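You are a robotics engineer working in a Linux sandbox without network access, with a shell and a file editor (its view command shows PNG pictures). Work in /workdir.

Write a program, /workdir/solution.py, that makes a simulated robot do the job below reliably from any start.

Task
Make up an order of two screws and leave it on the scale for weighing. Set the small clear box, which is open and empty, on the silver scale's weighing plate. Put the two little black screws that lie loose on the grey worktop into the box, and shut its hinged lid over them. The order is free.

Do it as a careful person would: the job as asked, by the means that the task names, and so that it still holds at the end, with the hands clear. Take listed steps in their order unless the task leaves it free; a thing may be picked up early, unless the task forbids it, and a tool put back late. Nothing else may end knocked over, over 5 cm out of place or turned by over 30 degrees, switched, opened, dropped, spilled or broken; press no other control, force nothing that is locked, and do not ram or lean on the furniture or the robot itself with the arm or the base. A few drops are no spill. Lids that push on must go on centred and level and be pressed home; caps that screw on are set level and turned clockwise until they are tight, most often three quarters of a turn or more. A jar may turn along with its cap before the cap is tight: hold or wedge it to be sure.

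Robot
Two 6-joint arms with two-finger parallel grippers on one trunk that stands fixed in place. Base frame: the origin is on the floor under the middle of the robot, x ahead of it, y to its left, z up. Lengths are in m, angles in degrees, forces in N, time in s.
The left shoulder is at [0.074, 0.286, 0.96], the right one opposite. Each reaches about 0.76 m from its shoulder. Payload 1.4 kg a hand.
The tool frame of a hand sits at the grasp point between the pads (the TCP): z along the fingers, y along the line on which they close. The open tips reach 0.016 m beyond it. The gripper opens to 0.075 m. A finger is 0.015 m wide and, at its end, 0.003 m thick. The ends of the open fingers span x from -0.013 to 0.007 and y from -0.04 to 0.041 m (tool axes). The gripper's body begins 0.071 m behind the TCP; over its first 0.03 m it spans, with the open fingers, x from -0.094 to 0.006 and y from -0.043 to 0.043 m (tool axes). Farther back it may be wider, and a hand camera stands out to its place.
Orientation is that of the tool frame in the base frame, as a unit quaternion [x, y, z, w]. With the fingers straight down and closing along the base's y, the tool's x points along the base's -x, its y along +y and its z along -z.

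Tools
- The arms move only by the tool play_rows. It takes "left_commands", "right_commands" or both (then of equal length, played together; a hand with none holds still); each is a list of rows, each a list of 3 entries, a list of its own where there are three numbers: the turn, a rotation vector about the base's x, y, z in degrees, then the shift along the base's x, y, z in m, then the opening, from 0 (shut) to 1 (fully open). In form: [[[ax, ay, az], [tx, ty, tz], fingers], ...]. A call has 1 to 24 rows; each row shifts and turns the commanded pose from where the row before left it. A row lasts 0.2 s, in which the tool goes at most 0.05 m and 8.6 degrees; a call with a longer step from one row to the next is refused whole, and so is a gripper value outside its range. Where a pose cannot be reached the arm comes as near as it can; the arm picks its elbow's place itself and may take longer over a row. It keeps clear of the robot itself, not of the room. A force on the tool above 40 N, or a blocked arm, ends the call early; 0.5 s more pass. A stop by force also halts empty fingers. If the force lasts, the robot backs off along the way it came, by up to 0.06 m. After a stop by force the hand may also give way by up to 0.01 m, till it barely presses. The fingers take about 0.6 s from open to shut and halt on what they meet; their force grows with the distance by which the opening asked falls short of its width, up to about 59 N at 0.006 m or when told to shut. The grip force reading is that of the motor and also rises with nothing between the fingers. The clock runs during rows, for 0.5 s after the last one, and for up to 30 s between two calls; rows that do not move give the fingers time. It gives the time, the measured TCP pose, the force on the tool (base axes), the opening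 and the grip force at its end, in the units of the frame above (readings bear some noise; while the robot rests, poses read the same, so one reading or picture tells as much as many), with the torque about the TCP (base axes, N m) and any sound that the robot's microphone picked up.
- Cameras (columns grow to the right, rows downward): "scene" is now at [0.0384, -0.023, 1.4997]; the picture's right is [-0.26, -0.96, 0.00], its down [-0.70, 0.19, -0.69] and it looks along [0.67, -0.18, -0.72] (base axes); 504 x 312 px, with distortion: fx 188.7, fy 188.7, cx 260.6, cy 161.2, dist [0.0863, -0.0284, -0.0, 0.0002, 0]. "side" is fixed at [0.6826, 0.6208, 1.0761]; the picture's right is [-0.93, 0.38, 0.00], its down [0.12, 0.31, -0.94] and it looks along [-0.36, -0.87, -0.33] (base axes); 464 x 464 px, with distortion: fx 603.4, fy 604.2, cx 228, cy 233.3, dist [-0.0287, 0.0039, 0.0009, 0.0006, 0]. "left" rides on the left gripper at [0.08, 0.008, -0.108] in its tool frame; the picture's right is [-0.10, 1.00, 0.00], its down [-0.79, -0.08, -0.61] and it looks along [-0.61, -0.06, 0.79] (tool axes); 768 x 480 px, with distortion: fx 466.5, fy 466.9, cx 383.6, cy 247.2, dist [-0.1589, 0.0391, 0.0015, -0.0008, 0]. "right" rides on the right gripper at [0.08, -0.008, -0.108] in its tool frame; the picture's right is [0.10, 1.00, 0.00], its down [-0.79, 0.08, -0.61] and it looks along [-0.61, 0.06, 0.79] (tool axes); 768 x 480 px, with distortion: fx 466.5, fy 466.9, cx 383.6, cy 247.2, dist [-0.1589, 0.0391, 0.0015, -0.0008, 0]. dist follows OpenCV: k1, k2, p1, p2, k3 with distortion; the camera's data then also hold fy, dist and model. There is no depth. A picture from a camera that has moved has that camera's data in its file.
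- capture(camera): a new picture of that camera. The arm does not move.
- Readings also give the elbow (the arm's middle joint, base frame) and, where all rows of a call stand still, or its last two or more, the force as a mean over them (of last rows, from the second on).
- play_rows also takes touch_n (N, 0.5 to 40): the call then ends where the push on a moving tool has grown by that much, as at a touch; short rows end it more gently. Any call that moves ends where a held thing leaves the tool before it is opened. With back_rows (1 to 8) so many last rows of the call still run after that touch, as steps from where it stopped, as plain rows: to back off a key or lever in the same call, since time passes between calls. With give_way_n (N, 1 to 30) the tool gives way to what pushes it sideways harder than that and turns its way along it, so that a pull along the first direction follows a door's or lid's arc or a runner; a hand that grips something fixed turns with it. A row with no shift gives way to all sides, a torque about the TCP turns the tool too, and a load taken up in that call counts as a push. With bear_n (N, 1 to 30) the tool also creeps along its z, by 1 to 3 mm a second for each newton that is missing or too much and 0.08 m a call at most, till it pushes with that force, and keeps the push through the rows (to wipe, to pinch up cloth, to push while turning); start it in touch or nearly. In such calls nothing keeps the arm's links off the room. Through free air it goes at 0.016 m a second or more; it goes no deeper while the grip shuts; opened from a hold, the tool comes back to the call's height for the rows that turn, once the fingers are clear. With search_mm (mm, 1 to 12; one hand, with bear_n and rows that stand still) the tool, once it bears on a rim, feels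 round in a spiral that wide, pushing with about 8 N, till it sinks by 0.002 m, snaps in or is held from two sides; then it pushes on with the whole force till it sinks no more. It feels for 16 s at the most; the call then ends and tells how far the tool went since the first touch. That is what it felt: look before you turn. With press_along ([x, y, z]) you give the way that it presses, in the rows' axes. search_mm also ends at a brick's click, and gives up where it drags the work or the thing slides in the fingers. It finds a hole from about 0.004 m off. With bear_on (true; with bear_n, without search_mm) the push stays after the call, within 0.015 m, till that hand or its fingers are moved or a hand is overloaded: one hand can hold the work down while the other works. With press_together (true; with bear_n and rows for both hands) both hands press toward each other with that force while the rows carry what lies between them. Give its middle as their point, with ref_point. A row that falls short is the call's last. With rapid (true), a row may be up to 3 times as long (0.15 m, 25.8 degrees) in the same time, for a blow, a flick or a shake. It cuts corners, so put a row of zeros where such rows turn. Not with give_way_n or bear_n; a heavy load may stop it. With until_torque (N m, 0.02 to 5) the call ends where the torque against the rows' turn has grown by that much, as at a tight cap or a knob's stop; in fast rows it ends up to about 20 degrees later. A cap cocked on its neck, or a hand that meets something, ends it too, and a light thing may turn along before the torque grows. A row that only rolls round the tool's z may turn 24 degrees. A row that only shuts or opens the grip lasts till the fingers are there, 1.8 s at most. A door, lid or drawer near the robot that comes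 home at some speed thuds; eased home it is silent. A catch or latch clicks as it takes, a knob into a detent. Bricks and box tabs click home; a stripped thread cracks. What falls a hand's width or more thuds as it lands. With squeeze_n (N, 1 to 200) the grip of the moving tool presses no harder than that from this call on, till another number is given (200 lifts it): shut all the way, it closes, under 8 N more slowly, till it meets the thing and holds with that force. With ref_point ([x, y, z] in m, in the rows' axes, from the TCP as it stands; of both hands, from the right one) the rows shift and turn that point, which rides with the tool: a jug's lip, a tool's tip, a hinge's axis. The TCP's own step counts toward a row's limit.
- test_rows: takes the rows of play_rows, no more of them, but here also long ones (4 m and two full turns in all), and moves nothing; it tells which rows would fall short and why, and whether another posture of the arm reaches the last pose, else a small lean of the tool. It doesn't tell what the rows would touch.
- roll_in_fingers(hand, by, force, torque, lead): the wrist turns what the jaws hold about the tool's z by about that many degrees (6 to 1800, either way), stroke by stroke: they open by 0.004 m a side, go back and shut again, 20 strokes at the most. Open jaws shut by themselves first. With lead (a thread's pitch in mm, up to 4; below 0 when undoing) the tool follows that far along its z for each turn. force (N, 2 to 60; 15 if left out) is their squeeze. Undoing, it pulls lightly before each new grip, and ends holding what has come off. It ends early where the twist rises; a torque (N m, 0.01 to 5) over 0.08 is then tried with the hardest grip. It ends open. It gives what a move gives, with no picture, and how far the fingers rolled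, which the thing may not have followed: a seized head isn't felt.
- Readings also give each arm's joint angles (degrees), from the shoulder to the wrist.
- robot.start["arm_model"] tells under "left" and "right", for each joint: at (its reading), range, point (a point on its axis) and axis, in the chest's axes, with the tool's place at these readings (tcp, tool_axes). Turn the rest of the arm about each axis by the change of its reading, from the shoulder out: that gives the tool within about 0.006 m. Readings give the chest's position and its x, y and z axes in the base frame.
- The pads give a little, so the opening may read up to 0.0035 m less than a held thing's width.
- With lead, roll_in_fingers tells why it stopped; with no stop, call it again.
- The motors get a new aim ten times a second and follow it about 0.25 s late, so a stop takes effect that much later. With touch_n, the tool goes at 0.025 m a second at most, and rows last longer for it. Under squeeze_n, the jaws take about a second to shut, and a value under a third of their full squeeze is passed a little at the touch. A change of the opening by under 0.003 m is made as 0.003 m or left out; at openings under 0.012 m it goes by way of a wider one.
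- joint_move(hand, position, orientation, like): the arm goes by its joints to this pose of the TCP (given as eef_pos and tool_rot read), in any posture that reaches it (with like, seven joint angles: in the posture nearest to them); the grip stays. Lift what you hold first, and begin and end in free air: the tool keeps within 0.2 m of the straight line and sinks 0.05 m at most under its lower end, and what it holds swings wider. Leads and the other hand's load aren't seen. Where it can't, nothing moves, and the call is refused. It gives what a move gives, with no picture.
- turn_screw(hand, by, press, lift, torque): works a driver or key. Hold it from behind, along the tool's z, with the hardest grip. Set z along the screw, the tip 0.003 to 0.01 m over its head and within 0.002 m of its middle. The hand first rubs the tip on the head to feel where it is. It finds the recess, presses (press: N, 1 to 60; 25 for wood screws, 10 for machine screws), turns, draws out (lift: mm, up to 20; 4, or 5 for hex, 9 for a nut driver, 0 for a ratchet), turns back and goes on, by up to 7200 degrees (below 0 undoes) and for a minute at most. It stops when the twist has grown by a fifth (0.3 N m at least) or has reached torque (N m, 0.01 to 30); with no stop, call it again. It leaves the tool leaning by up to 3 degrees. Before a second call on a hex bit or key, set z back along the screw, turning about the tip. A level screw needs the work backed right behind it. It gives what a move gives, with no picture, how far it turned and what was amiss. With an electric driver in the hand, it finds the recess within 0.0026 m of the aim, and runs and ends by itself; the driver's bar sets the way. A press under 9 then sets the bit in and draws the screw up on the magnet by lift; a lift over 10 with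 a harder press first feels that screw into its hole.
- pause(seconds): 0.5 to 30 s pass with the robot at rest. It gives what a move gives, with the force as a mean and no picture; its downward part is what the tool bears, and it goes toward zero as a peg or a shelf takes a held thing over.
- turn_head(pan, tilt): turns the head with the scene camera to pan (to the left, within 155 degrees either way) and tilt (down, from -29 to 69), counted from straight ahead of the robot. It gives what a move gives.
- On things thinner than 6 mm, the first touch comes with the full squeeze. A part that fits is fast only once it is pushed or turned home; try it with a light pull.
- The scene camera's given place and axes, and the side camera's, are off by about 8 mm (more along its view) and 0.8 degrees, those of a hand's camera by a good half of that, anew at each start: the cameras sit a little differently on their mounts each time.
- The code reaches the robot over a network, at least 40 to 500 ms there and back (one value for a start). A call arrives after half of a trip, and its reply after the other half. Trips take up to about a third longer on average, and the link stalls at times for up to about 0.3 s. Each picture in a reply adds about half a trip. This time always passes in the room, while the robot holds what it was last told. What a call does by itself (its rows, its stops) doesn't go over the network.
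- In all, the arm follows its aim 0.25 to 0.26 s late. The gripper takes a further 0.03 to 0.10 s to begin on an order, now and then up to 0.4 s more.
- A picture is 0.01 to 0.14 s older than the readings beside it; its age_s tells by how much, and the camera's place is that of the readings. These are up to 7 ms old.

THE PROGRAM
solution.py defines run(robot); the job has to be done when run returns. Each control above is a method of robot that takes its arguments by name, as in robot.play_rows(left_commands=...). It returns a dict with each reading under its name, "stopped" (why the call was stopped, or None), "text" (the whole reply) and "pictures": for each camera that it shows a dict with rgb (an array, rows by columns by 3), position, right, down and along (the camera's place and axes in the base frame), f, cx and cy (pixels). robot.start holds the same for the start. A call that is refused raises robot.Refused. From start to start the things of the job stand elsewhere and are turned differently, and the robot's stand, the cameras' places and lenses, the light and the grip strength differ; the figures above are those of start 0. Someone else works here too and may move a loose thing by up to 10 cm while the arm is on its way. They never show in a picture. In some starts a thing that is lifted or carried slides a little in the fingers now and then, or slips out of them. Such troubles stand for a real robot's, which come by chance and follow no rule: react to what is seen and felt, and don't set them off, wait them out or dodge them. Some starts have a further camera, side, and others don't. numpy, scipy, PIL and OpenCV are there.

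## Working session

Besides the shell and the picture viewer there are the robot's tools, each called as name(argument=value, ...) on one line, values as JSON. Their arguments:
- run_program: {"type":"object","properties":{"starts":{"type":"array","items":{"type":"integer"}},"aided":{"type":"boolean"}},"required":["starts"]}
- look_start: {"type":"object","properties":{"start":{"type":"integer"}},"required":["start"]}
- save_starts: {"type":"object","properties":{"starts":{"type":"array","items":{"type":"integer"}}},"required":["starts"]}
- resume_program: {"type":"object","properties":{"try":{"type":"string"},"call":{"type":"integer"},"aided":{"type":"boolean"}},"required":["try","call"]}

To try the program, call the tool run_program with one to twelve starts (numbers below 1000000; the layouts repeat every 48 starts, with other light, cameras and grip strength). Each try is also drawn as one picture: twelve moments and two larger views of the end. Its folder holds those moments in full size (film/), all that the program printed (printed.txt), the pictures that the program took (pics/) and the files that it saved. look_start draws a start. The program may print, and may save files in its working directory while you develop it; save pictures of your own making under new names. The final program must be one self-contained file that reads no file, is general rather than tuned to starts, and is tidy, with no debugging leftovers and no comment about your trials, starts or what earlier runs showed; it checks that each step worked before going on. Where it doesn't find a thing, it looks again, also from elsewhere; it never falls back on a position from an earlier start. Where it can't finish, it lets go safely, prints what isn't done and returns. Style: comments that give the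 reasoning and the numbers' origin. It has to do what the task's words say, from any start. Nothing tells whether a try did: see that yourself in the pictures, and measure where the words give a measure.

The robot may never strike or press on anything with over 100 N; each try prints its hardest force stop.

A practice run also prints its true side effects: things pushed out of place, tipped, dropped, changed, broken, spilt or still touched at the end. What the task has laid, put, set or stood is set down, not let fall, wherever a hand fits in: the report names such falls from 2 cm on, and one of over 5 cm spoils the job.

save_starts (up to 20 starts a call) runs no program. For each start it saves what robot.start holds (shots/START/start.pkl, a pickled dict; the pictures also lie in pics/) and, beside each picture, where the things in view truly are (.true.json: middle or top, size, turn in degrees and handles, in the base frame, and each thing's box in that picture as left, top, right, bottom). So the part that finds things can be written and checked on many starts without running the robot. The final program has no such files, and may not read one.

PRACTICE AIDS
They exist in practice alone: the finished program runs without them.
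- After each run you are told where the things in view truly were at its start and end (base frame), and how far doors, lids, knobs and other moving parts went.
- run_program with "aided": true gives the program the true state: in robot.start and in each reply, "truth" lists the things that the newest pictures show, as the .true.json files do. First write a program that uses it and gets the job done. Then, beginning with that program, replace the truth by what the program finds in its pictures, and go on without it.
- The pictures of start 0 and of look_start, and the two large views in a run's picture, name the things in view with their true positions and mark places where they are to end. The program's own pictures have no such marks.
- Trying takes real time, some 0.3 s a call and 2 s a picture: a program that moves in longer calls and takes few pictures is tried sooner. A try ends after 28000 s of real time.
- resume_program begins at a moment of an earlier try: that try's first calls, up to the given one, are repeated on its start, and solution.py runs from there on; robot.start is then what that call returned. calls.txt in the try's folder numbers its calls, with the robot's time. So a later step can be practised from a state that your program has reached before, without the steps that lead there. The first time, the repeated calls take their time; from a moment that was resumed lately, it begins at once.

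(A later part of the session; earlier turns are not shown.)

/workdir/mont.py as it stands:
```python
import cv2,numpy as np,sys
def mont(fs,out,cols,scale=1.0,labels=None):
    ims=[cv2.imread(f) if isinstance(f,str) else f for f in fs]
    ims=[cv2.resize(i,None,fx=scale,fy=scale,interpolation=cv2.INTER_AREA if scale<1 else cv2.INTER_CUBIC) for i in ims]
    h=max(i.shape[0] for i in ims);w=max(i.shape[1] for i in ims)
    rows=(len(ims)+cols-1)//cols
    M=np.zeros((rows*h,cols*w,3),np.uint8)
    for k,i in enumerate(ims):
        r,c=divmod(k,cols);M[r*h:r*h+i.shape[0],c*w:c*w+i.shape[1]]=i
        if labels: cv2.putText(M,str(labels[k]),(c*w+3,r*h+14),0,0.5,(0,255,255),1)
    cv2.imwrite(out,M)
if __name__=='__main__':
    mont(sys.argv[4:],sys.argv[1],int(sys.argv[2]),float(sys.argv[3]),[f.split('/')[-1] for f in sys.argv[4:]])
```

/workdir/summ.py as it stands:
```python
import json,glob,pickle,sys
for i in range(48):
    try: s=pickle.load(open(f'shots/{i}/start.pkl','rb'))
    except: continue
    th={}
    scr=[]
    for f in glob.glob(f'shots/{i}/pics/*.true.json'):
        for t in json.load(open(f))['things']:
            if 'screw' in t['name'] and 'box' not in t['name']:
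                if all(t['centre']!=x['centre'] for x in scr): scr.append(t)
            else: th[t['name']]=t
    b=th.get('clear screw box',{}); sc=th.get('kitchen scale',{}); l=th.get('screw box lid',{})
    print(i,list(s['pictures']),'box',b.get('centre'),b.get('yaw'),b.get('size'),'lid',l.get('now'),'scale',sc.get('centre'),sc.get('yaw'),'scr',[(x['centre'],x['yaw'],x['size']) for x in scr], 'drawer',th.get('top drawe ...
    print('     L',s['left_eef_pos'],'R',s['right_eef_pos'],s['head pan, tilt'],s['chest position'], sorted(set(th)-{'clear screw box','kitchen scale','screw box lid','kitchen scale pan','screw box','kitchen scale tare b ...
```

View /workdir/v/a.png

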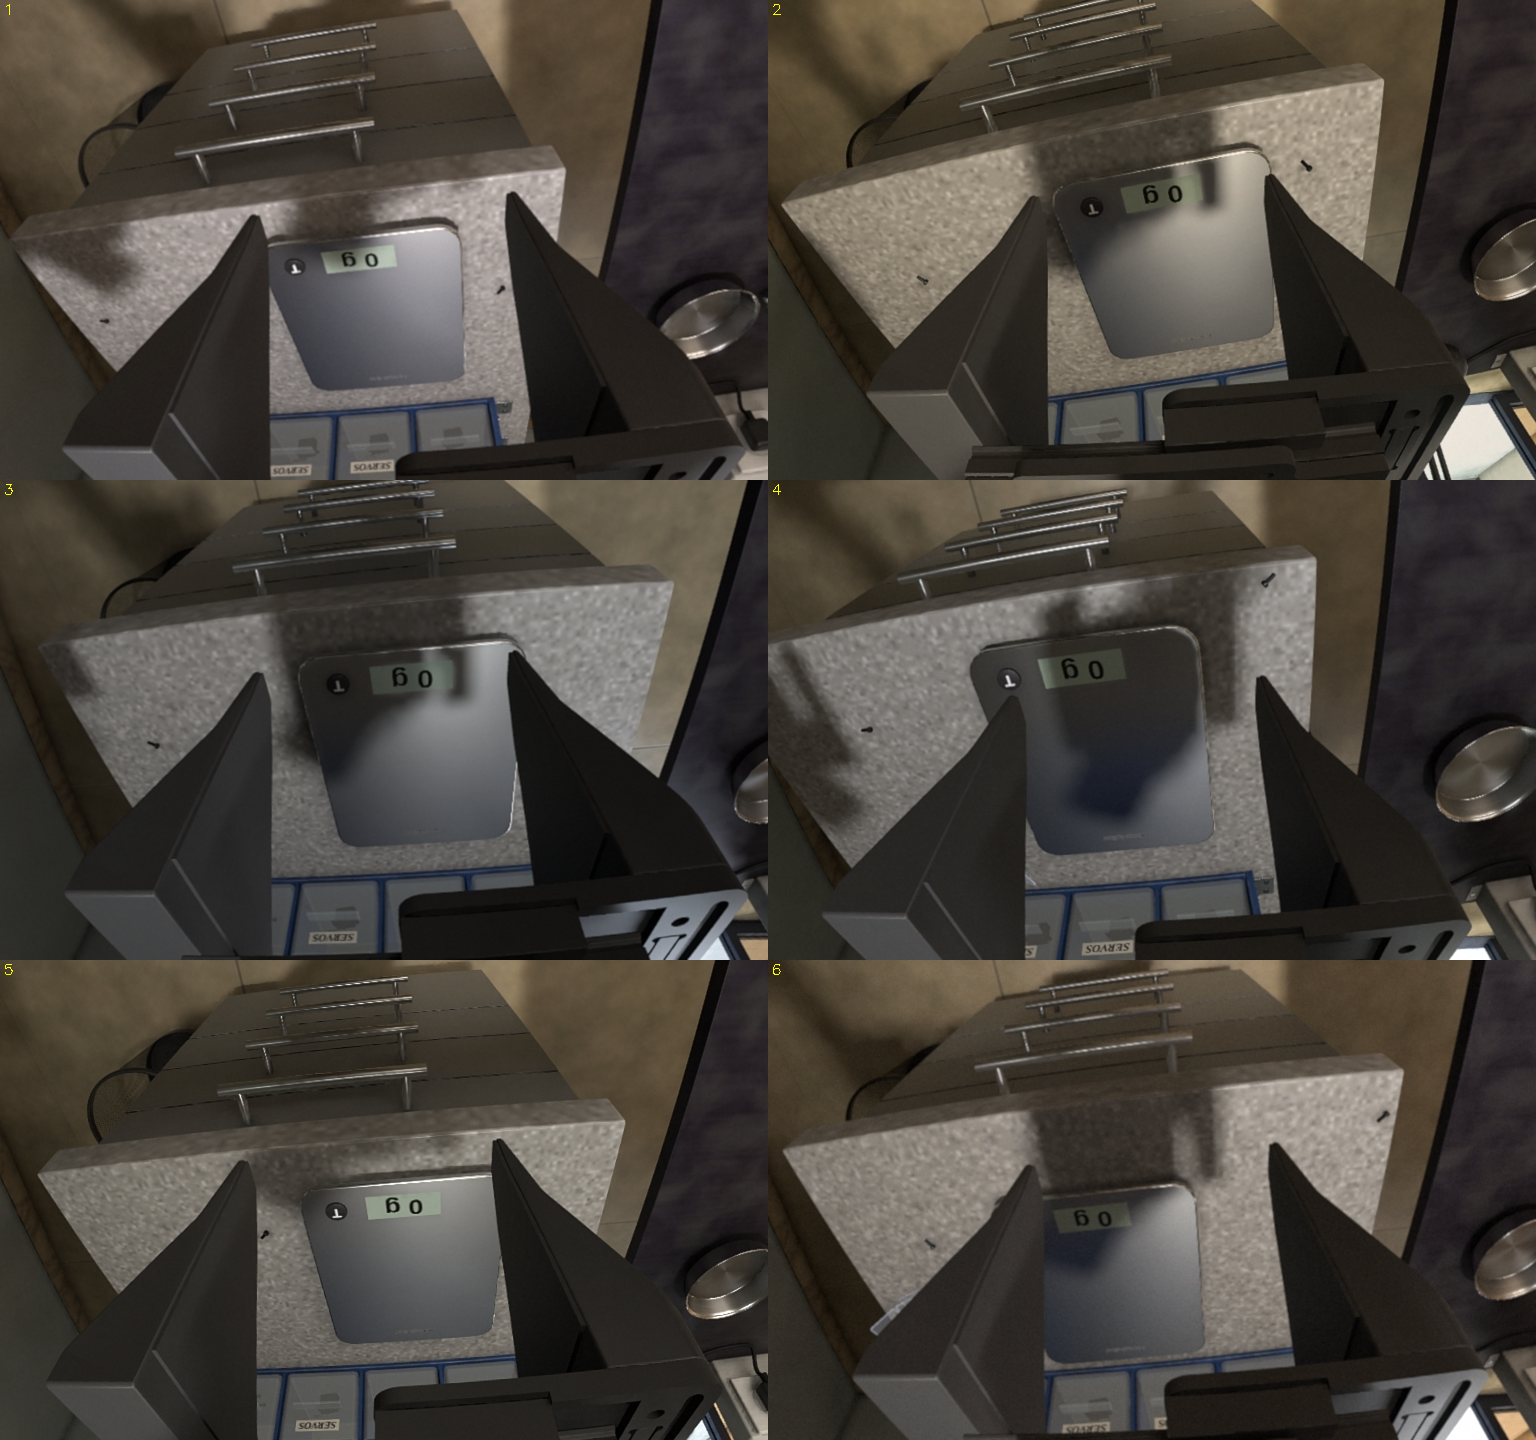

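View /workdir/v/b.png

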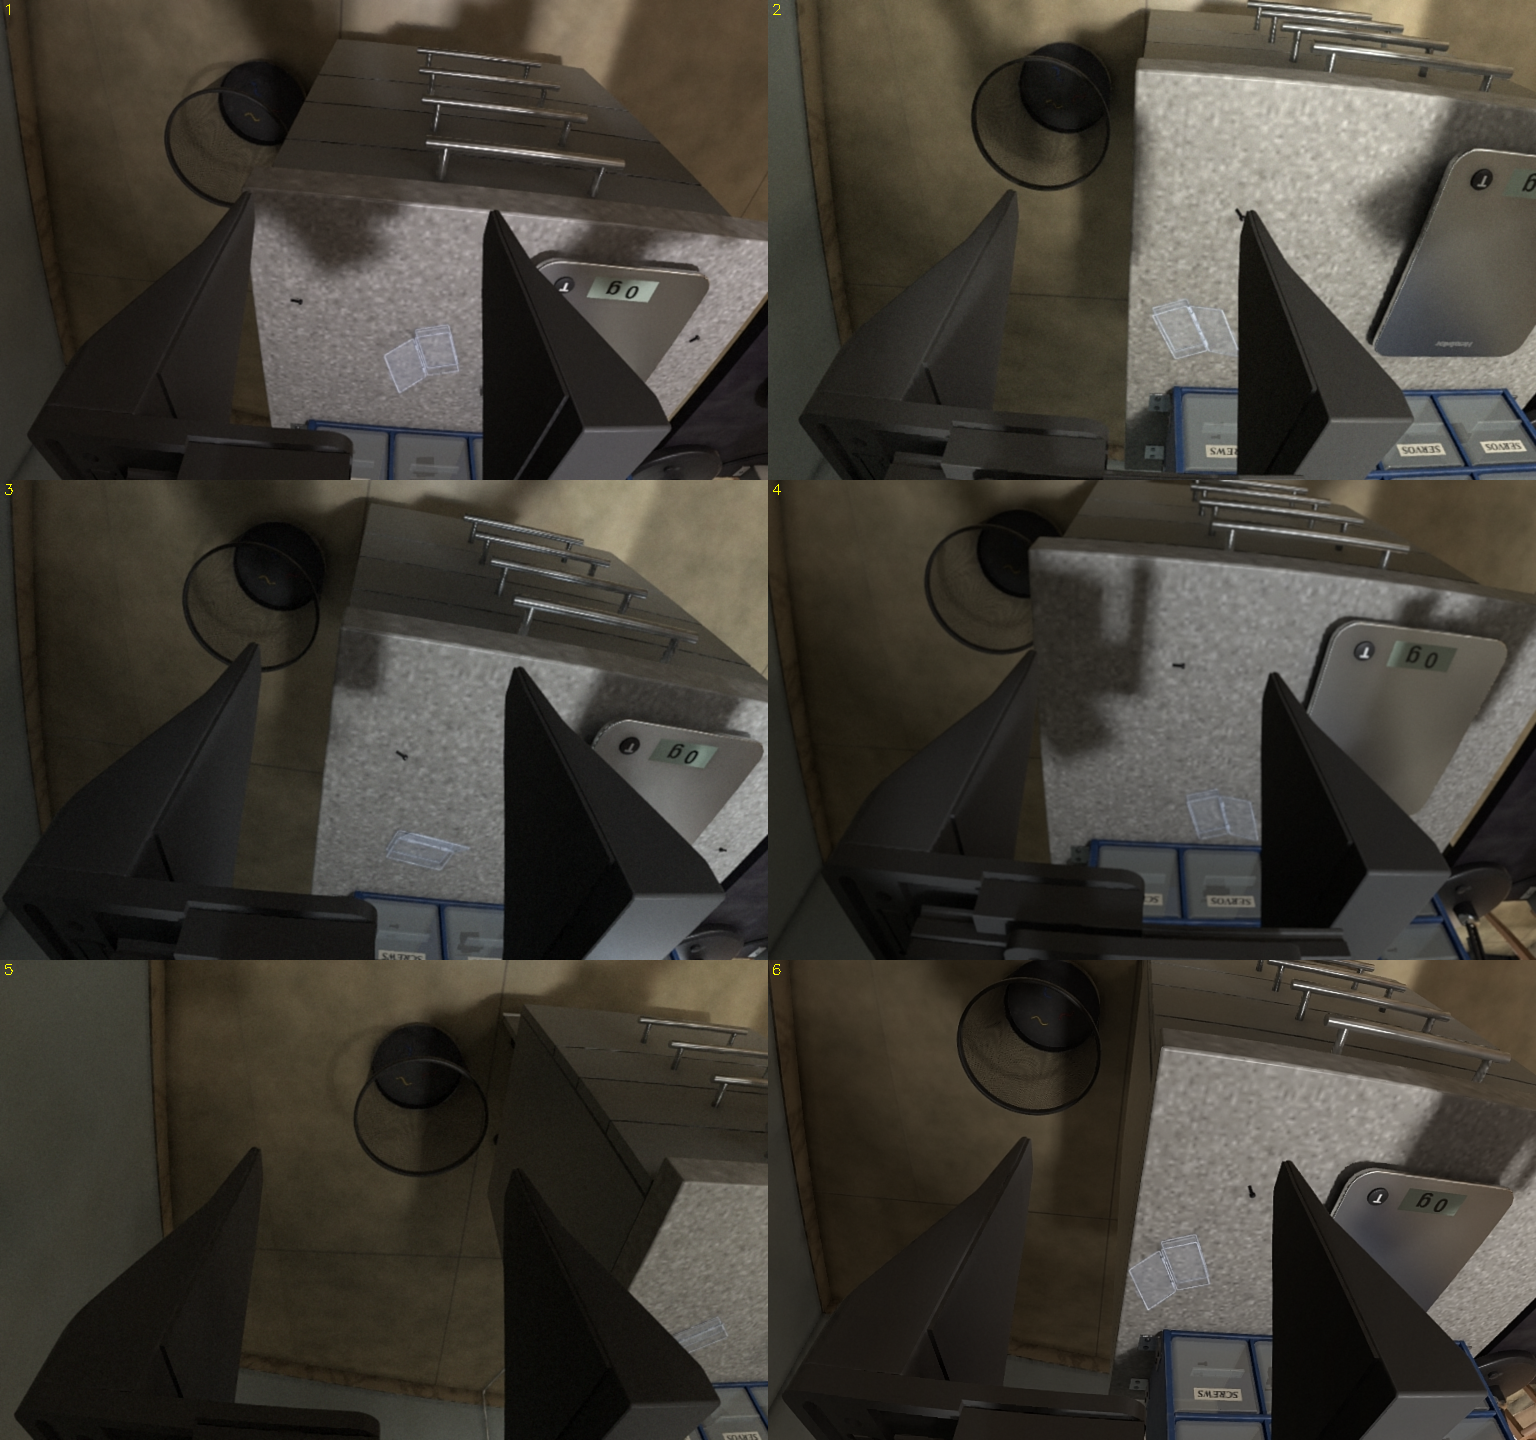

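View /workdir/v/c.png

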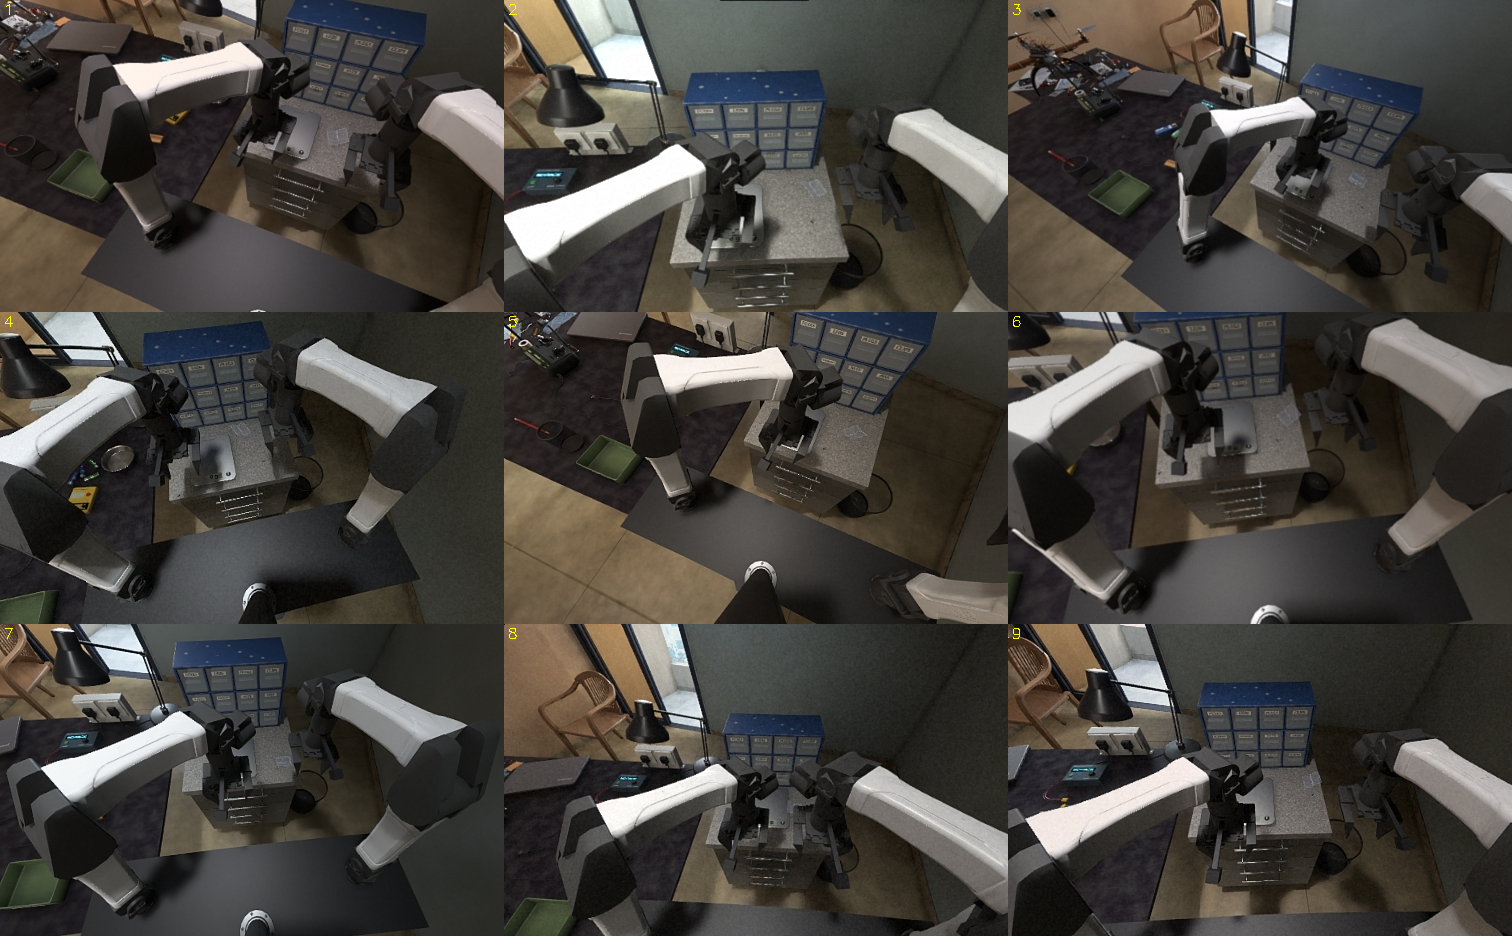

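```bash
cd /workdir; python3 summ.py | grep -v '^ ' | tail -12 | cut -c1-330; cat > solution.py <<'E'
import numpy as np, pickle, time, os
from scipy.spatial.transform import Rotation as Rot
LOG=[]
def brief(r,h='right'):
    return (r['time_s'], r[h+'_eef_pos'], r[h+'_tool_rot'], r[h+'_contact_force'], r[h+'_finger_gap'], r['stopped'], list(r.get('pictures',{})))
def run(robot):
    print(os.getcwd(), [a for a in dir(robot) if not a.startswith('_')])
    s=robot.start
    print(list(s.keys()))
    print(brief(s))
    r=robot.play_rows(right_commands=[[[0,0,0],[0.03,0.01,-0.02],1.0]]*3)
    print(r['text']); print(list(r.keys())); print(brief(r))
    for k in range(3):
        r=robot.play_rows(right_commands=[[[0,0,0],[0,0,0],1.0]]*2); print(brief(r))
    r=robot.capture(camera='right'); print(r['text']); print(list(r.keys())); LOG.append(r)
    for k in range(6):
        r=robot.play_rows(right_commands=[[[0,0,0],[0.002,0,0],1.0]]); print(brief(r))
    for k in range(6):
        r=robot.play_rows(right_commands=[[[0,0,0],[0,0,0.002],1.0]]); print(brief(r))
    for k in range(6):
        r=robot.play_rows(right_commands=[[[0,0,0],[0,0.002,0],1.0]]); print(brief(r))
    r=robot.test_rows(right_commands=[[[0,0,0],[0.3,0,-0.1],1.0]]); print(r)
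    for g in (0.5,0.25,0.0):
        r=robot.play_rows(right_commands=[[[0,0,0],[0,0,0],g]]); print(brief(r))
        r=robot.capture(camera='right'); LOG.append(r)
    r=robot.play_rows(right_commands=[[[0,0,0],[0.02,0,-0.025],1.0]]*3); print(brief(r))
    r=robot.capture(camera='right'); LOG.append(r)
    r=robot.pause(seconds=0.5); print(r['text'])
    pickle.dump(LOG,open('log.pkl','wb'))
E
```

```text
36 ['scene', 'right', 'left', 'side'] box [0.634, -0.176, 0.785] -5.0 [0.062, 0.034, 0.011] lid 150.0 scale [0.594, 0.01, 0.789] -90.0 scr [([0.497, -0.123, 0.783], -104.0, [0.011, 0.005, 0.006])] drawer None None
37 ['scene', 'right', 'left', 'side'] box [0.454, -0.141, 0.785] 53.0 [0.062, 0.034, 0.011] lid 150.0 scale [0.56, 0.069, 0.789] -90.0 scr [([0.547, -0.074, 0.783], -140.0, [0.011, 0.005, 0.006])] drawer None None
38 ['scene', 'right', 'left', 'side'] box [0.501, -0.245, 0.785] 169.0 [0.062, 0.034, 0.011] lid 150.0 scale [0.46, -0.085, 0.789] -90.0 scr [([0.422, -0.255, 0.783], 2.0, [0.011, 0.005, 0.006]), ([0.47, 0.167, 0.783], 137.0, [0.011, 0.005, 0.006])] drawer [[0.312, -0.04, 0.68]] [-1.0, 0.0, 0.0]
39 ['scene', 'right', 'left', 'side'] box [0.554, -0.213, 0.785] 76.0 [0.062, 0.034, 0.011] lid 150.0 scale [0.549, -0.04, 0.789] -90.0 scr [([0.445, -0.184, 0.783], 130.0, [0.011, 0.005, 0.006]), ([0.497, 0.08, 0.783], 68.0, [0.011, 0.005, 0.006])] drawer None None
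40 ['scene', 'right', 'left', 'side'] box [0.488, -0.172, 0.785] -40.0 [0.062, 0.034, 0.011] lid 150.0 scale [0.51, -0.024, 0.789] -90.0 scr [([0.431, -0.22, 0.783], 81.0, [0.011, 0.005, 0.006]), ([0.556, 0.208, 0.783], -27.0, [0.011, 0.005, 0.006])] drawer [[0.362, 0.01, 0.68]] [-1.0, 0.0, 0.0]
41 ['scene', 'right', 'left', 'side'] box [0.584, -0.135, 0.785] -162.0 [0.062, 0.034, 0.011] lid 150.0 scale [0.577, 0.06, 0.789] -90.0 scr [([0.397, -0.161, 0.783], 75.0, [0.011, 0.005, 0.006]), ([0.632, 0.248, 0.783], 170.0, [0.011, 0.005, 0.006]), ([0.738, 0.205, 0.892], -70.0, [0.011, 0.005, 0.006])] drawer [[0.362, 0.06, 0
42 ['scene', 'right', 'left', 'side'] box [0.595, -0.181, 0.785] 32.0 [0.062, 0.034, 0.011] lid 150.0 scale [0.508, 0.01, 0.789] -90.0 scr [([0.489, -0.237, 0.783], 180.0, [0.011, 0.005, 0.006]), ([0.407, 0.243, 0.783], 89.0, [0.011, 0.005, 0.006])] drawer [[0.312, 0.01, 0.68]] [-1.0, 0.0, 0.0]
43 ['scene', 'right', 'left', 'side'] box [0.47, -0.206, 0.785] -101.0 [0.062, 0.034, 0.011] lid 150.0 scale [0.504, 0.01, 0.789] -90.0 scr [([0.522, -0.225, 0.783], 120.0, [0.011, 0.005, 0.006]), ([0.547, 0.132, 0.783], -127.0, [0.011, 0.005, 0.006]), ([0.688, 0.155, 0.892], -70.0, [0.011, 0.005, 0.006])] drawer [[0.312, 0.01, 
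44 ['scene', 'right', 'left', 'side'] box [0.42, -0.14, 0.785] 140.0 [0.062, 0.034, 0.011] lid 150.0 scale [0.516, 0.01, 0.789] -90.0 scr [([0.339, -0.236, 0.783], 168.0, [0.011, 0.005, 0.006]), ([0.503, 0.212, 0.783], -134.0, [0.011, 0.005, 0.006]), ([0.688, 0.155, 0.892], -70.0, [0.011, 0.005, 0.006])] drawer [[0.312, 0.01, 0.
45 ['scene', 'right', 'left', 'side'] box [0.534, -0.24, 0.785] 32.0 [0.062, 0.034, 0.011] lid 150.0 scale [0.624, -0.044, 0.789] -135.0 scr [([0.369, -0.122, 0.783], 6.0, [0.011, 0.005, 0.006]), ([0.707, 0.19, 0.783], 55.0, [0.011, 0.005, 0.006])] drawer None None
46 ['scene', 'right', 'left', 'side'] box [0.531, -0.065, 0.785] 36.0 [0.062, 0.034, 0.011] lid 150.0 scale [0.56, 0.091, 0.789] -90.0 scr [([0.444, -0.057, 0.783], -134.0, [0.011, 0.005, 0.006]), ([0.474, 0.207, 0.783], 34.0, [0.011, 0.005, 0.006])] drawer [[0.412, 0.01, 0.68]] [-1.0, 0.0, 0.0]
47 ['scene', 'right', 'left', 'side'] box [0.457, -0.151, 0.785] -174.0 [0.062, 0.034, 0.011] lid 150.0 scale [0.46, 0.113, 0.789] -90.0 scr [([0.328, -0.082, 0.783], 85.0, [0.011, 0.005, 0.006]), ([0.402, 0.217, 0.783], -40.0, [0.011, 0.005, 0.006])] drawer [[0.312, 0.06, 0.68]] [-1.0, 0.0, 0.0]
```

run_program(starts=[2], aided=true)

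```text
start 2: the program ran to its end; ended at 25 s after 33 calls; force stops 0; side effects: cab drawer12 is still touched; picture: runs/004_start2/film.png
truly, at the start (base frame, m): clear screw box middle [0.553, -0.19, 0.785], turned 24.0 degrees; kitchen scale pan top [0.478, 0.082, 0.798], turned -90.0 degrees; motor screw middle [0.428, -0.153, 0.783], turned -141.0 degrees; screw box top [0.553, -0.19, 0.784], turned 24.0 degrees; motor screw middle [0.382, 0.199, 0.783], turned -141.0 degrees; screw box lid middle [0.54, -0.161, 0.8], turned to 150.0 degrees (shut 0.0, open 150.0); kitchen scale tare button middle [0.374, 0.027, 0.799], slid to -0.0 (shut 0.0, open 0.002); kitchen scale middle [0.46, 0.082, 0.789], turned -90.0 degrees; top right parts cabinet drawer middle [0.715, -0.136, 1.015], slid to 0.0 (shut 0.0, open 0.125); top drawer middle [0.511, 0.01, 0.668], slid to 0.0 (shut 0.0, open 0.365); middle right parts cabinet drawer middle [0.715, -0.136, 0.917], slid to 0.0 (shut 0.0, open 0.125); bottom right parts cabinet drawer middle [0.715, -0.136, 0.82], slid to 0.0 (shut 0.0, open 0.125); top third parts cabinet drawer middle [0.715, -0.039, 1.015], slid to 0.0 (shut 0.0, open 0.125); motor screw middle [0.688, 0.155, 0.892], turned -70.0 degrees; middle third parts cabinet drawer middle [0.715, -0.039, 0.917], slid to 0.0 (shut 0.0, open 0.125)
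truly, at the end (base frame, m): clear screw box middle [0.553, -0.19, 0.785], turned 24.0 degrees; kitchen scale pan top [0.478, 0.082, 0.798], turned -90.0 degrees; motor screw middle [0.428, -0.153, 0.783], turned -141.0 degrees; screw box top [0.553, -0.19, 0.784], turned 24.0 degrees; motor screw middle [0.382, 0.199, 0.783], turned -141.0 degrees; screw box lid middle [0.54, -0.161, 0.8], turned to 150.0 degrees (shut 0.0, open 150.0); kitchen scale tare button middle [0.374, 0.027, 0.799], slid to -0.0 (shut 0.0, open 0.002); motor screw middle [0.688, -0.136, 0.795], turned -70.0 degrees; bottom right parts cabinet drawer middle [0.715, -0.136, 0.82], slid to 0.0 (shut 0.0, open 0.125); middle right parts cabinet drawer middle [0.715, -0.136, 0.917], slid to 0.0 (shut 0.0, open 0.125); motor screw middle [0.713, -0.136, 0.795], turned -70.0 degrees; small servo middle [0.697, -0.041, 0.806], turned -80.0 degrees; kitchen scale middle [0.46, 0.082, 0.789], turned -90.0 degrees; top drawer middle [0.511, 0.01, 0.668], slid to 0.0 (shut 0.0, open 0.365); bottom third parts cabinet drawer middle [0.715, -0.039, 0.82], slid to 0.0 (shut 0.0, open 0.125); top right parts cabinet drawer middle [0.715, -0.136, 1.015], slid to -0.0 (shut 0.0, open 0.125)
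truly, parts that move: screw box lid turns from 0 (shut) to 150 (open) degrees: 150 at the start, 150 to 150 on the way, 150 at the end; kitchen scale tare button slides from 0 (shut) to 2 (open) mm: -0 at the start, -0 to -0 on the way, -0 at the end; top right parts cabinet drawer slides from 0 (shut) to 125 (open) mm: 0 at the start, 0 to 0 on the way, -0 at the end; top drawer slides from 0 (shut) to 365 (open) mm: 0 at the start, 0 to 0 on the way, 0 at the end; middle right parts cabinet drawer slides from 0 (shut) to 125 (open) mm: 0 at the start, 0 to 0 on the way, 0 at the end; bottom right parts cabinet drawer slides from 0 (shut) to 125 (open) mm: 0 at the start, 0 to 0 on the way, 0 at the end; top third parts cabinet drawer slides from 0 (shut) to 125 (open) mm: 0 at the start, 0 to 0 on the way, 0 at the end; middle third parts cabinet drawer slides from 0 (shut) to 125 (open) mm: 0 at the start, 0 to 0 on the way, 0 at the end
 [0.0, 0.125]}, {'name': 'top right parts cabinet drawer', 'centre': [0.715, -0.136, 1.015], 'handles': [[0.632, -0.136, 1.032]], 'moves': 'slides', 'axis': [-1.0, 0.0, 0.0], 'now': 0.0, 'shut_open': [0.0, 0.125]}, {'name': 'motor screw', 'centre': [0.688, -0.136, 0.795], 'size': [0.011, 0.005, 0.006], 'yaw': -70.0, 'tilt': 0, 'foot_top_z': [0.792, 0.798]}, {'name': 'bottom right parts cabinet drawer', 'centre': [0.715, -0.136, 0.82], 'handles': [[0.632, -0.136, 0.837]], 'moves': 'slides', 'axis': [-1.0, 0.0, 0.0], 'now': 0.0, 'shut_open': [0.0, 0.125]}, {'name': 'motor screw', 'centre': [0.713, -0.136, 0.795], 'size': [0.011, 0.005, 0.006], 'yaw': -70.0, 'tilt': 0, 'foot_top_z': [0.792, 0.798]}, {'name': 'middle third parts cabinet drawer', 'centre': [0.715, -0.039, 0.917], 'handles': [[0.632, -0.039, 0.934]], 'moves': 'slides', 'axis':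 [-1.0, 0.0, 0.0], 'now': 0.0, 'shut_open': [0.0, 0.125]}, {'name': 'top third parts cabinet drawer', 'centre': [0.715, -0.039, 1.015], 'handles': [[0.632, -0.039, 1.032]], 'moves': 'slides', 'axis': [-1.0, 0.0, 0.0], 'now': 0.0, 'shut_open': [0.0, 0.125]}, {'name': 'small servo', 'centre': [0.697, -0.041, 0.806], 'size': [0.036, 0.012, 0.028], 'yaw': -80.0, 'tilt': 0, 'foot_top_z': [0.792, 0.82]}], 'pictures': {}}
(20.0, [0.4257, -0.1871, 0.9391], [-0.001, 1.0, 0.007, 0.01], [-3.8, -1.9, -1.2], 0.0381, None, [])
(21.1, [0.4258, -0.187, 0.939], [-0.001, 1.0, 0.007, 0.01], [-3.8, -2.2, -2.1], 0.0189, None, [])
(22.3, [0.4259, -0.1873, 0.939], [-0.001, 1.0, 0.007, 0.01], [-4.1, -1.2, -0.2], 0.0, None, [])
(23.7, [0.4808, -0.1862, 0.8642], [0.001, 1.0, 0.004, 0.003], [-12.7, -1.7, -1.1], 0.0749, None, [])
time_s: 24.9
left_eef_pos: [0.2626, 0.0824, 0.9844]
left_tool_rot: [-0.001, 1.0, 0.001, 0.003]
left_contact_force: [0.9, -0.7, -0.4]
left_mean force: [0.11, -0.01, -0.25]
left_ft_torque: [-0.01, 0.01, -0.01]
left_finger_gap: 0.0749
left_finger_force: 0.0
left_joint angles: [41.6, 12.2, 0.0, 90.1, 77.6, 90.3, 41.8]
left_elbow: [0.1171, 0.2501, 1.2184]
right_eef_pos: [0.4806, -0.1862, 0.8643]
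right_tool_rot: [0.001, 1.0, 0.004, 0.003]
right_contact_force: [-9.9, -1.6, -1.1]
right_mean force: [-9.58, -1.74, -1.06]
right_ft_torque: [0.0, 0.08, -0.07]
right_finger_gap: 0.0749
right_finger_force: 0.0
right_joint angles: [13.6, 51.1, 0.0, 57.5, 71.1, 89.7, 13.7]
right_elbow: [0.2789, -0.247, 1.1259]
chest position: [-0.0, -0.0, 0.96]
chest axes: [[1.0, 0.0, 0.0001], [0.0, 1.0, 0.0], [-0.0001, 0.0, 1.0]]
head pan, tilt: [-2.3, 48.5]
```

```bash
cd /workdir; ls -R runs/004_start2 | head -60; cut -c1-400 runs/004_start2/printed.txt | grep -v "^left_" | head -120; head -20 runs/004_start2/calls.txt | cut -c1-200
```

```text
runs/004_start2:
calls.txt
film
film.png
log.pkl
pics
printed.txt
solution.py

runs/004_start2/film:
00_0s.png
01_0s.png
02_5s.png
03_5s.png
04_11s.png
05_11s.png
06_16s.png
07_16s.png
08_22s.png
09_22s.png
10_25s.png
11_25s.png

runs/004_start2/pics:
000_left.json
000_left.png
000_right.json
000_right.png
000_scene.json
000_scene.png
000_side.json
000_side.png
005_right.json
005_right.png
029_right.json
029_right.png
031_right.json
031_right.png
034_right.json
034_right.png
036_right.json
036_right.png
/workdir/runs/004_start2 ['Refused', 'start']
['stopped', 'text', 'time_s', 'left_eef_pos', 'left_tool_rot', 'left_contact_force', 'left_ft_torque', 'left_finger_gap', 'left_finger_force', 'left_joint angles', 'left_elbow', 'right_eef_pos', 'right_tool_rot', 'right_contact_force', 'right_ft_torque', 'right_finger_gap', 'right_finger_force', 'right_joint angles', 'right_elbow', 'chest position', 'chest axes', 'head pan, tilt', 'truth', 'pictur
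(0.0, [0.3236, -0.2274, 0.9845], [0.0, 1.0, 0.005, 0.005], [0.2, -0.6, -0.1], 0.0749, None, ['scene', 'right', 'left', 'side'])
time_s: 1.2
right_eef_pos: [0.4111, -0.1997, 0.9227]
right_tool_rot: [-0.001, 1.0, 0.006, 0.008]
right_contact_force: [-7.3, -2.1, -1.6]
right_ft_torque: [0.05, -0.02, 0.0]
right_finger_gap: 0.0749
right_finger_force: 0.0
right_joint angles: [14.1, 30.0, 0.0, 79.4, 69.5, 89.5, 14.0]
right_elbow: [0.2069, -0.263, 1.1891]
right joints allow a turn about the tool's z of: [100.0, -140.0]
chest position: [0.0001, -0.0, 0.96]
chest axes: [[1.0, 0.0, 0.0], [0.0, 1.0, 0.0], [0.0, 0.0, 1.0]]
head pan, tilt: [-2.3, 48.5]
['stopped', 'text', 'time_s', 'left_eef_pos', 'left_tool_rot', 'left_contact_force', 'left_ft_torque', 'left_finger_gap', 'left_finger_force', 'left_joint angles', 'left_elbow', 'right_eef_pos', 'right_tool_rot', 'right_contact_force', 'right_ft_torque', 'right_finger_gap', 'right_finger_force', 'right_joint angles', 'right_elbow', "right joints allow a turn about the tool's z of", 'chest position
(1.2, [0.4111, -0.1997, 0.9227], [-0.001, 1.0, 0.006, 0.008], [-7.3, -2.1, -1.6], 0.0749, None, [])
(2.2, [0.4113, -0.1997, 0.9227], [-0.001, 1.0, 0.006, 0.009], [-4.8, -2.4, -1.1], 0.0749, None, [])
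(3.2, [0.4113, -0.1996, 0.9227], [-0.001, 1.0, 0.006, 0.009], [-4.9, -2.3, -1.4], 0.0749, None, [])
(4.2, [0.4113, -0.1996, 0.9227], [-0.001, 1.0, 0.006, 0.009], [-4.8, -1.5, -1.8], 0.0749, None, [])
taken
['stopped', 'text', 'taken', 'truth', 'pictures']
(5.2, [0.4147, -0.1987, 0.9241], [-0.001, 1.0, 0.006, 0.009], [-8.5, -2.9, -3.1], 0.0749, None, [])
(6.0, [0.4164, -0.1986, 0.925], [-0.001, 1.0, 0.006, 0.009], [-5.3, -1.8, -1.8], 0.0749, None, [])
(6.8, [0.4189, -0.1975, 0.9255], [-0.001, 1.0, 0.006, 0.009], [-1.9, -0.2, -1.7], 0.0749, None, [])
(7.6, [0.421, -0.1978, 0.9261], [-0.001, 1.0, 0.006, 0.009], [-5.1, -1.2, -1.5], 0.0749, None, [])
(8.4, [0.4238, -0.1979, 0.9258], [0.0, 1.0, 0.006, 0.01], [-3.4, -1.3, -1.4], 0.0749, None, [])
(9.2, [0.4241, -0.1981, 0.9259], [0.001, 1.0, 0.006, 0.009], [-9.7, -1.3, -2.8], 0.0749, None, [])
(10.0, [0.4248, -0.1979, 0.928], [0.001, 1.0, 0.006, 0.009], [-5.2, -1.0, -1.7], 0.0749, None, [])
(10.8, [0.4252, -0.198, 0.9298], [0.001, 1.0, 0.006, 0.009], [-4.3, -1.6, -0.8], 0.0749, None, [])
(11.6, [0.425, -0.1975, 0.9316], [0.0, 1.0, 0.006, 0.009], [-5.1, -0.7, -2.0], 0.0749, None, [])
(12.4, [0.425, -0.1972, 0.9338], [0.0, 1.0, 0.006, 0.009], [-5.7, -0.8, -1.7], 0.0749, None, [])
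(13.2, [0.425, -0.1973, 0.9363], [0.0, 1.0, 0.006, 0.008], [-4.0, -1.2, -1.2], 0.0749, None, [])
(14.0, [0.4254, -0.1969, 0.9381], [0.0, 1.0, 0.006, 0.01], [-1.7, -0.5, -1.0], 0.0749, None, [])
(14.8, [0.4254, -0.1965, 0.9381], [-0.001, 1.0, 0.006, 0.01], [-2.0, -0.5, -0.8], 0.0749, None, [])
(15.6, [0.4256, -0.196, 0.9384], [0.0, 1.0, 0.006, 0.009], [-5.5, -2.1, -1.6], 0.0749, None, [])
(16.4, [0.4258, -0.1929, 0.9398], [0.0, 1.0, 0.007, 0.01], [-4.6, -1.7, -2.3], 0.0749, None, [])
(17.2, [0.4259, -0.1918, 0.9398], [0.0, 1.0, 0.007, 0.01], [-5.8, -2.0, -1.9], 0.0749, None, [])
(18.1, [0.4257, -0.1906, 0.9388], [0.0, 1.0, 0.006, 0.009], [-4.4, -1.8, -1.9], 0.0749, None, [])
(18.9, [0.4256, -0.1872, 0.9391], [-0.001, 1.0, 0.007, 0.009], [-5.9, -1.8, -2.0], 0.0749, None, [])
{'stopped': None, 'text': 'right hand would fall short: row 1 (row 1: joint 4 at its end (1 is at the shoulder); short by 0.238 m and 0.0 degrees; no clear posture reaches the last pose from here)', 'right hand would fall short': 'row 1 (row 1: joint 4 at its end (1 is at the shoulder); short by 0.238 m and 0.0 degrees; no clear posture reaches the last pose from here)', 'truth': [{'name': 'clear 
(20.0, [0.4257, -0.1871, 0.9391], [-0.001, 1.0, 0.007, 0.01], [-3.8, -1.9, -1.2], 0.0381, None, [])
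(21.1, [0.4258, -0.187, 0.939], [-0.001, 1.0, 0.007, 0.01], [-3.8, -2.2, -2.1], 0.0189, None, [])
(22.3, [0.4259, -0.1873, 0.939], [-0.001, 1.0, 0.007, 0.01], [-4.1, -1.2, -0.2], 0.0, None, [])
(23.7, [0.4808, -0.1862, 0.8642], [0.001, 1.0, 0.004, 0.003], [-12.7, -1.7, -1.1], 0.0749, None, [])
time_s: 24.9
right_eef_pos: [0.4806, -0.1862, 0.8643]
right_tool_rot: [0.001, 1.0, 0.004, 0.003]
right_contact_force: [-9.9, -1.6, -1.1]
right_mean force: [-9.58, -1.74, -1.06]
right_ft_torque: [0.0, 0.08, -0.07]
right_finger_gap: 0.0749
right_finger_force: 0.0
right_joint angles: [13.6, 51.1, 0.0, 57.5, 71.1, 89.7, 13.7]
right_elbow: [0.2789, -0.247, 1.1259]
chest position: [-0.0, -0.0, 0.96]
chest axes: [[1.0, 0.0, 0.0001], [0.0, 1.0, 0.0], [-0.0001, 0.0, 1.0]]
head pan, tilt: [-2.3, 48.5]
1 1.2 s play_rows
2 2.2 s play_rows
3 3.2 s play_rows
4 4.2 s play_rows
5 4.3 s capture
6 5.2 s play_rows
7 6.0 s play_rows
8 6.8 s play_rows
9 7.6 s play_rows
10 8.4 s play_rows
11 9.2 s play_rows
12 10.0 s play_rows
13 10.8 s play_rows
14 11.6 s play_rows
15 12.4 s play_rows
16 13.2 s play_rows
17 14.0 s play_rows
18 14.8 s play_rows
19 15.6 s play_rows
20 16.4 s play_rows
```

View /workdir/runs/004_start2/film.png

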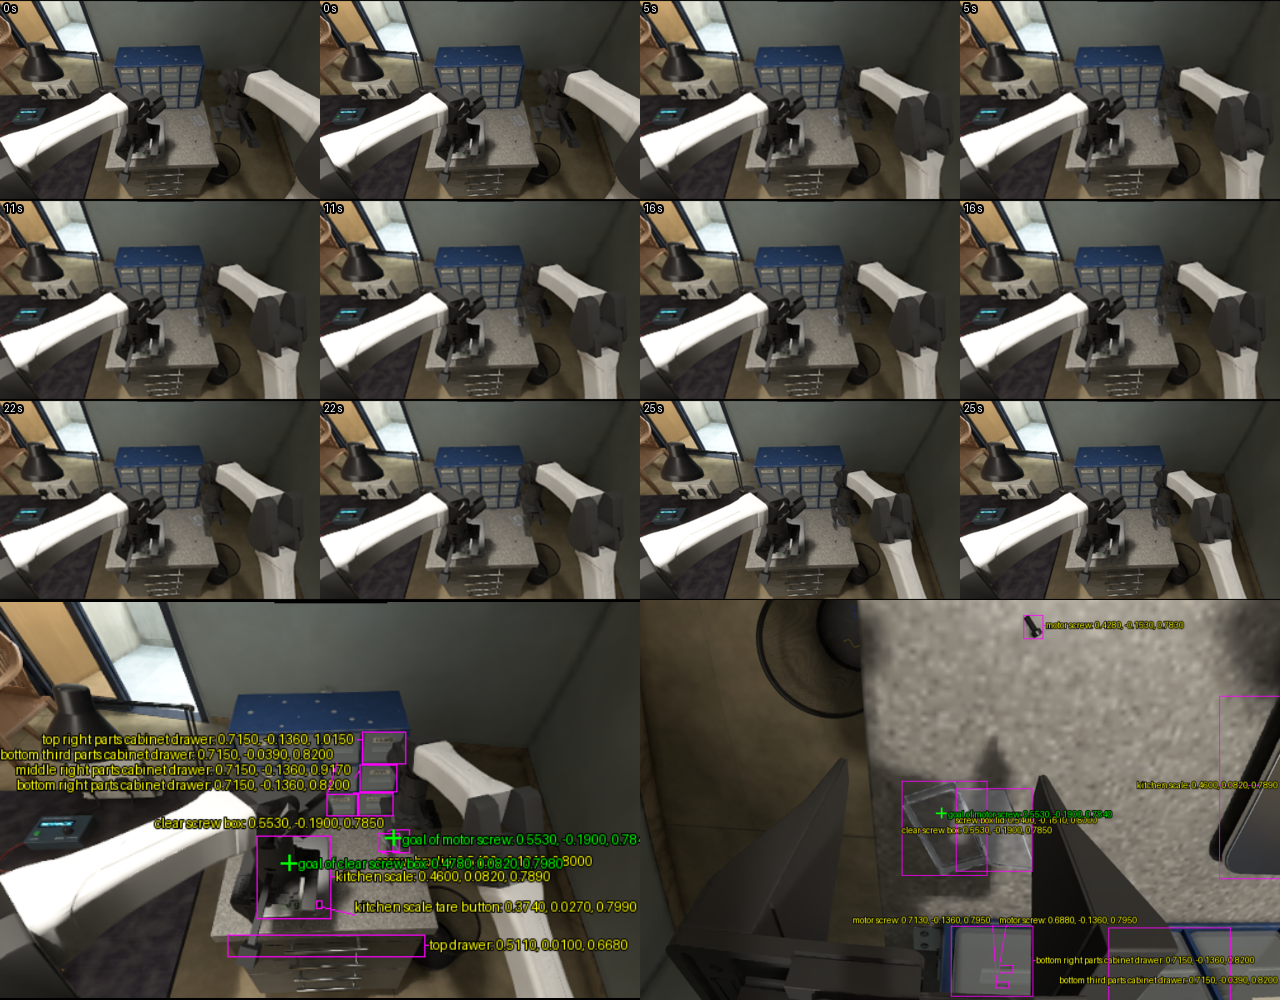

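```bash
cd /workdir; python3 -c "
from mont import *
p='runs/004_start2/pics/'
mont([p+x+'_right.png' for x in ('029','031','034','036')],'v/a.png',2,1.0)
"
```

```text
(no output)
```

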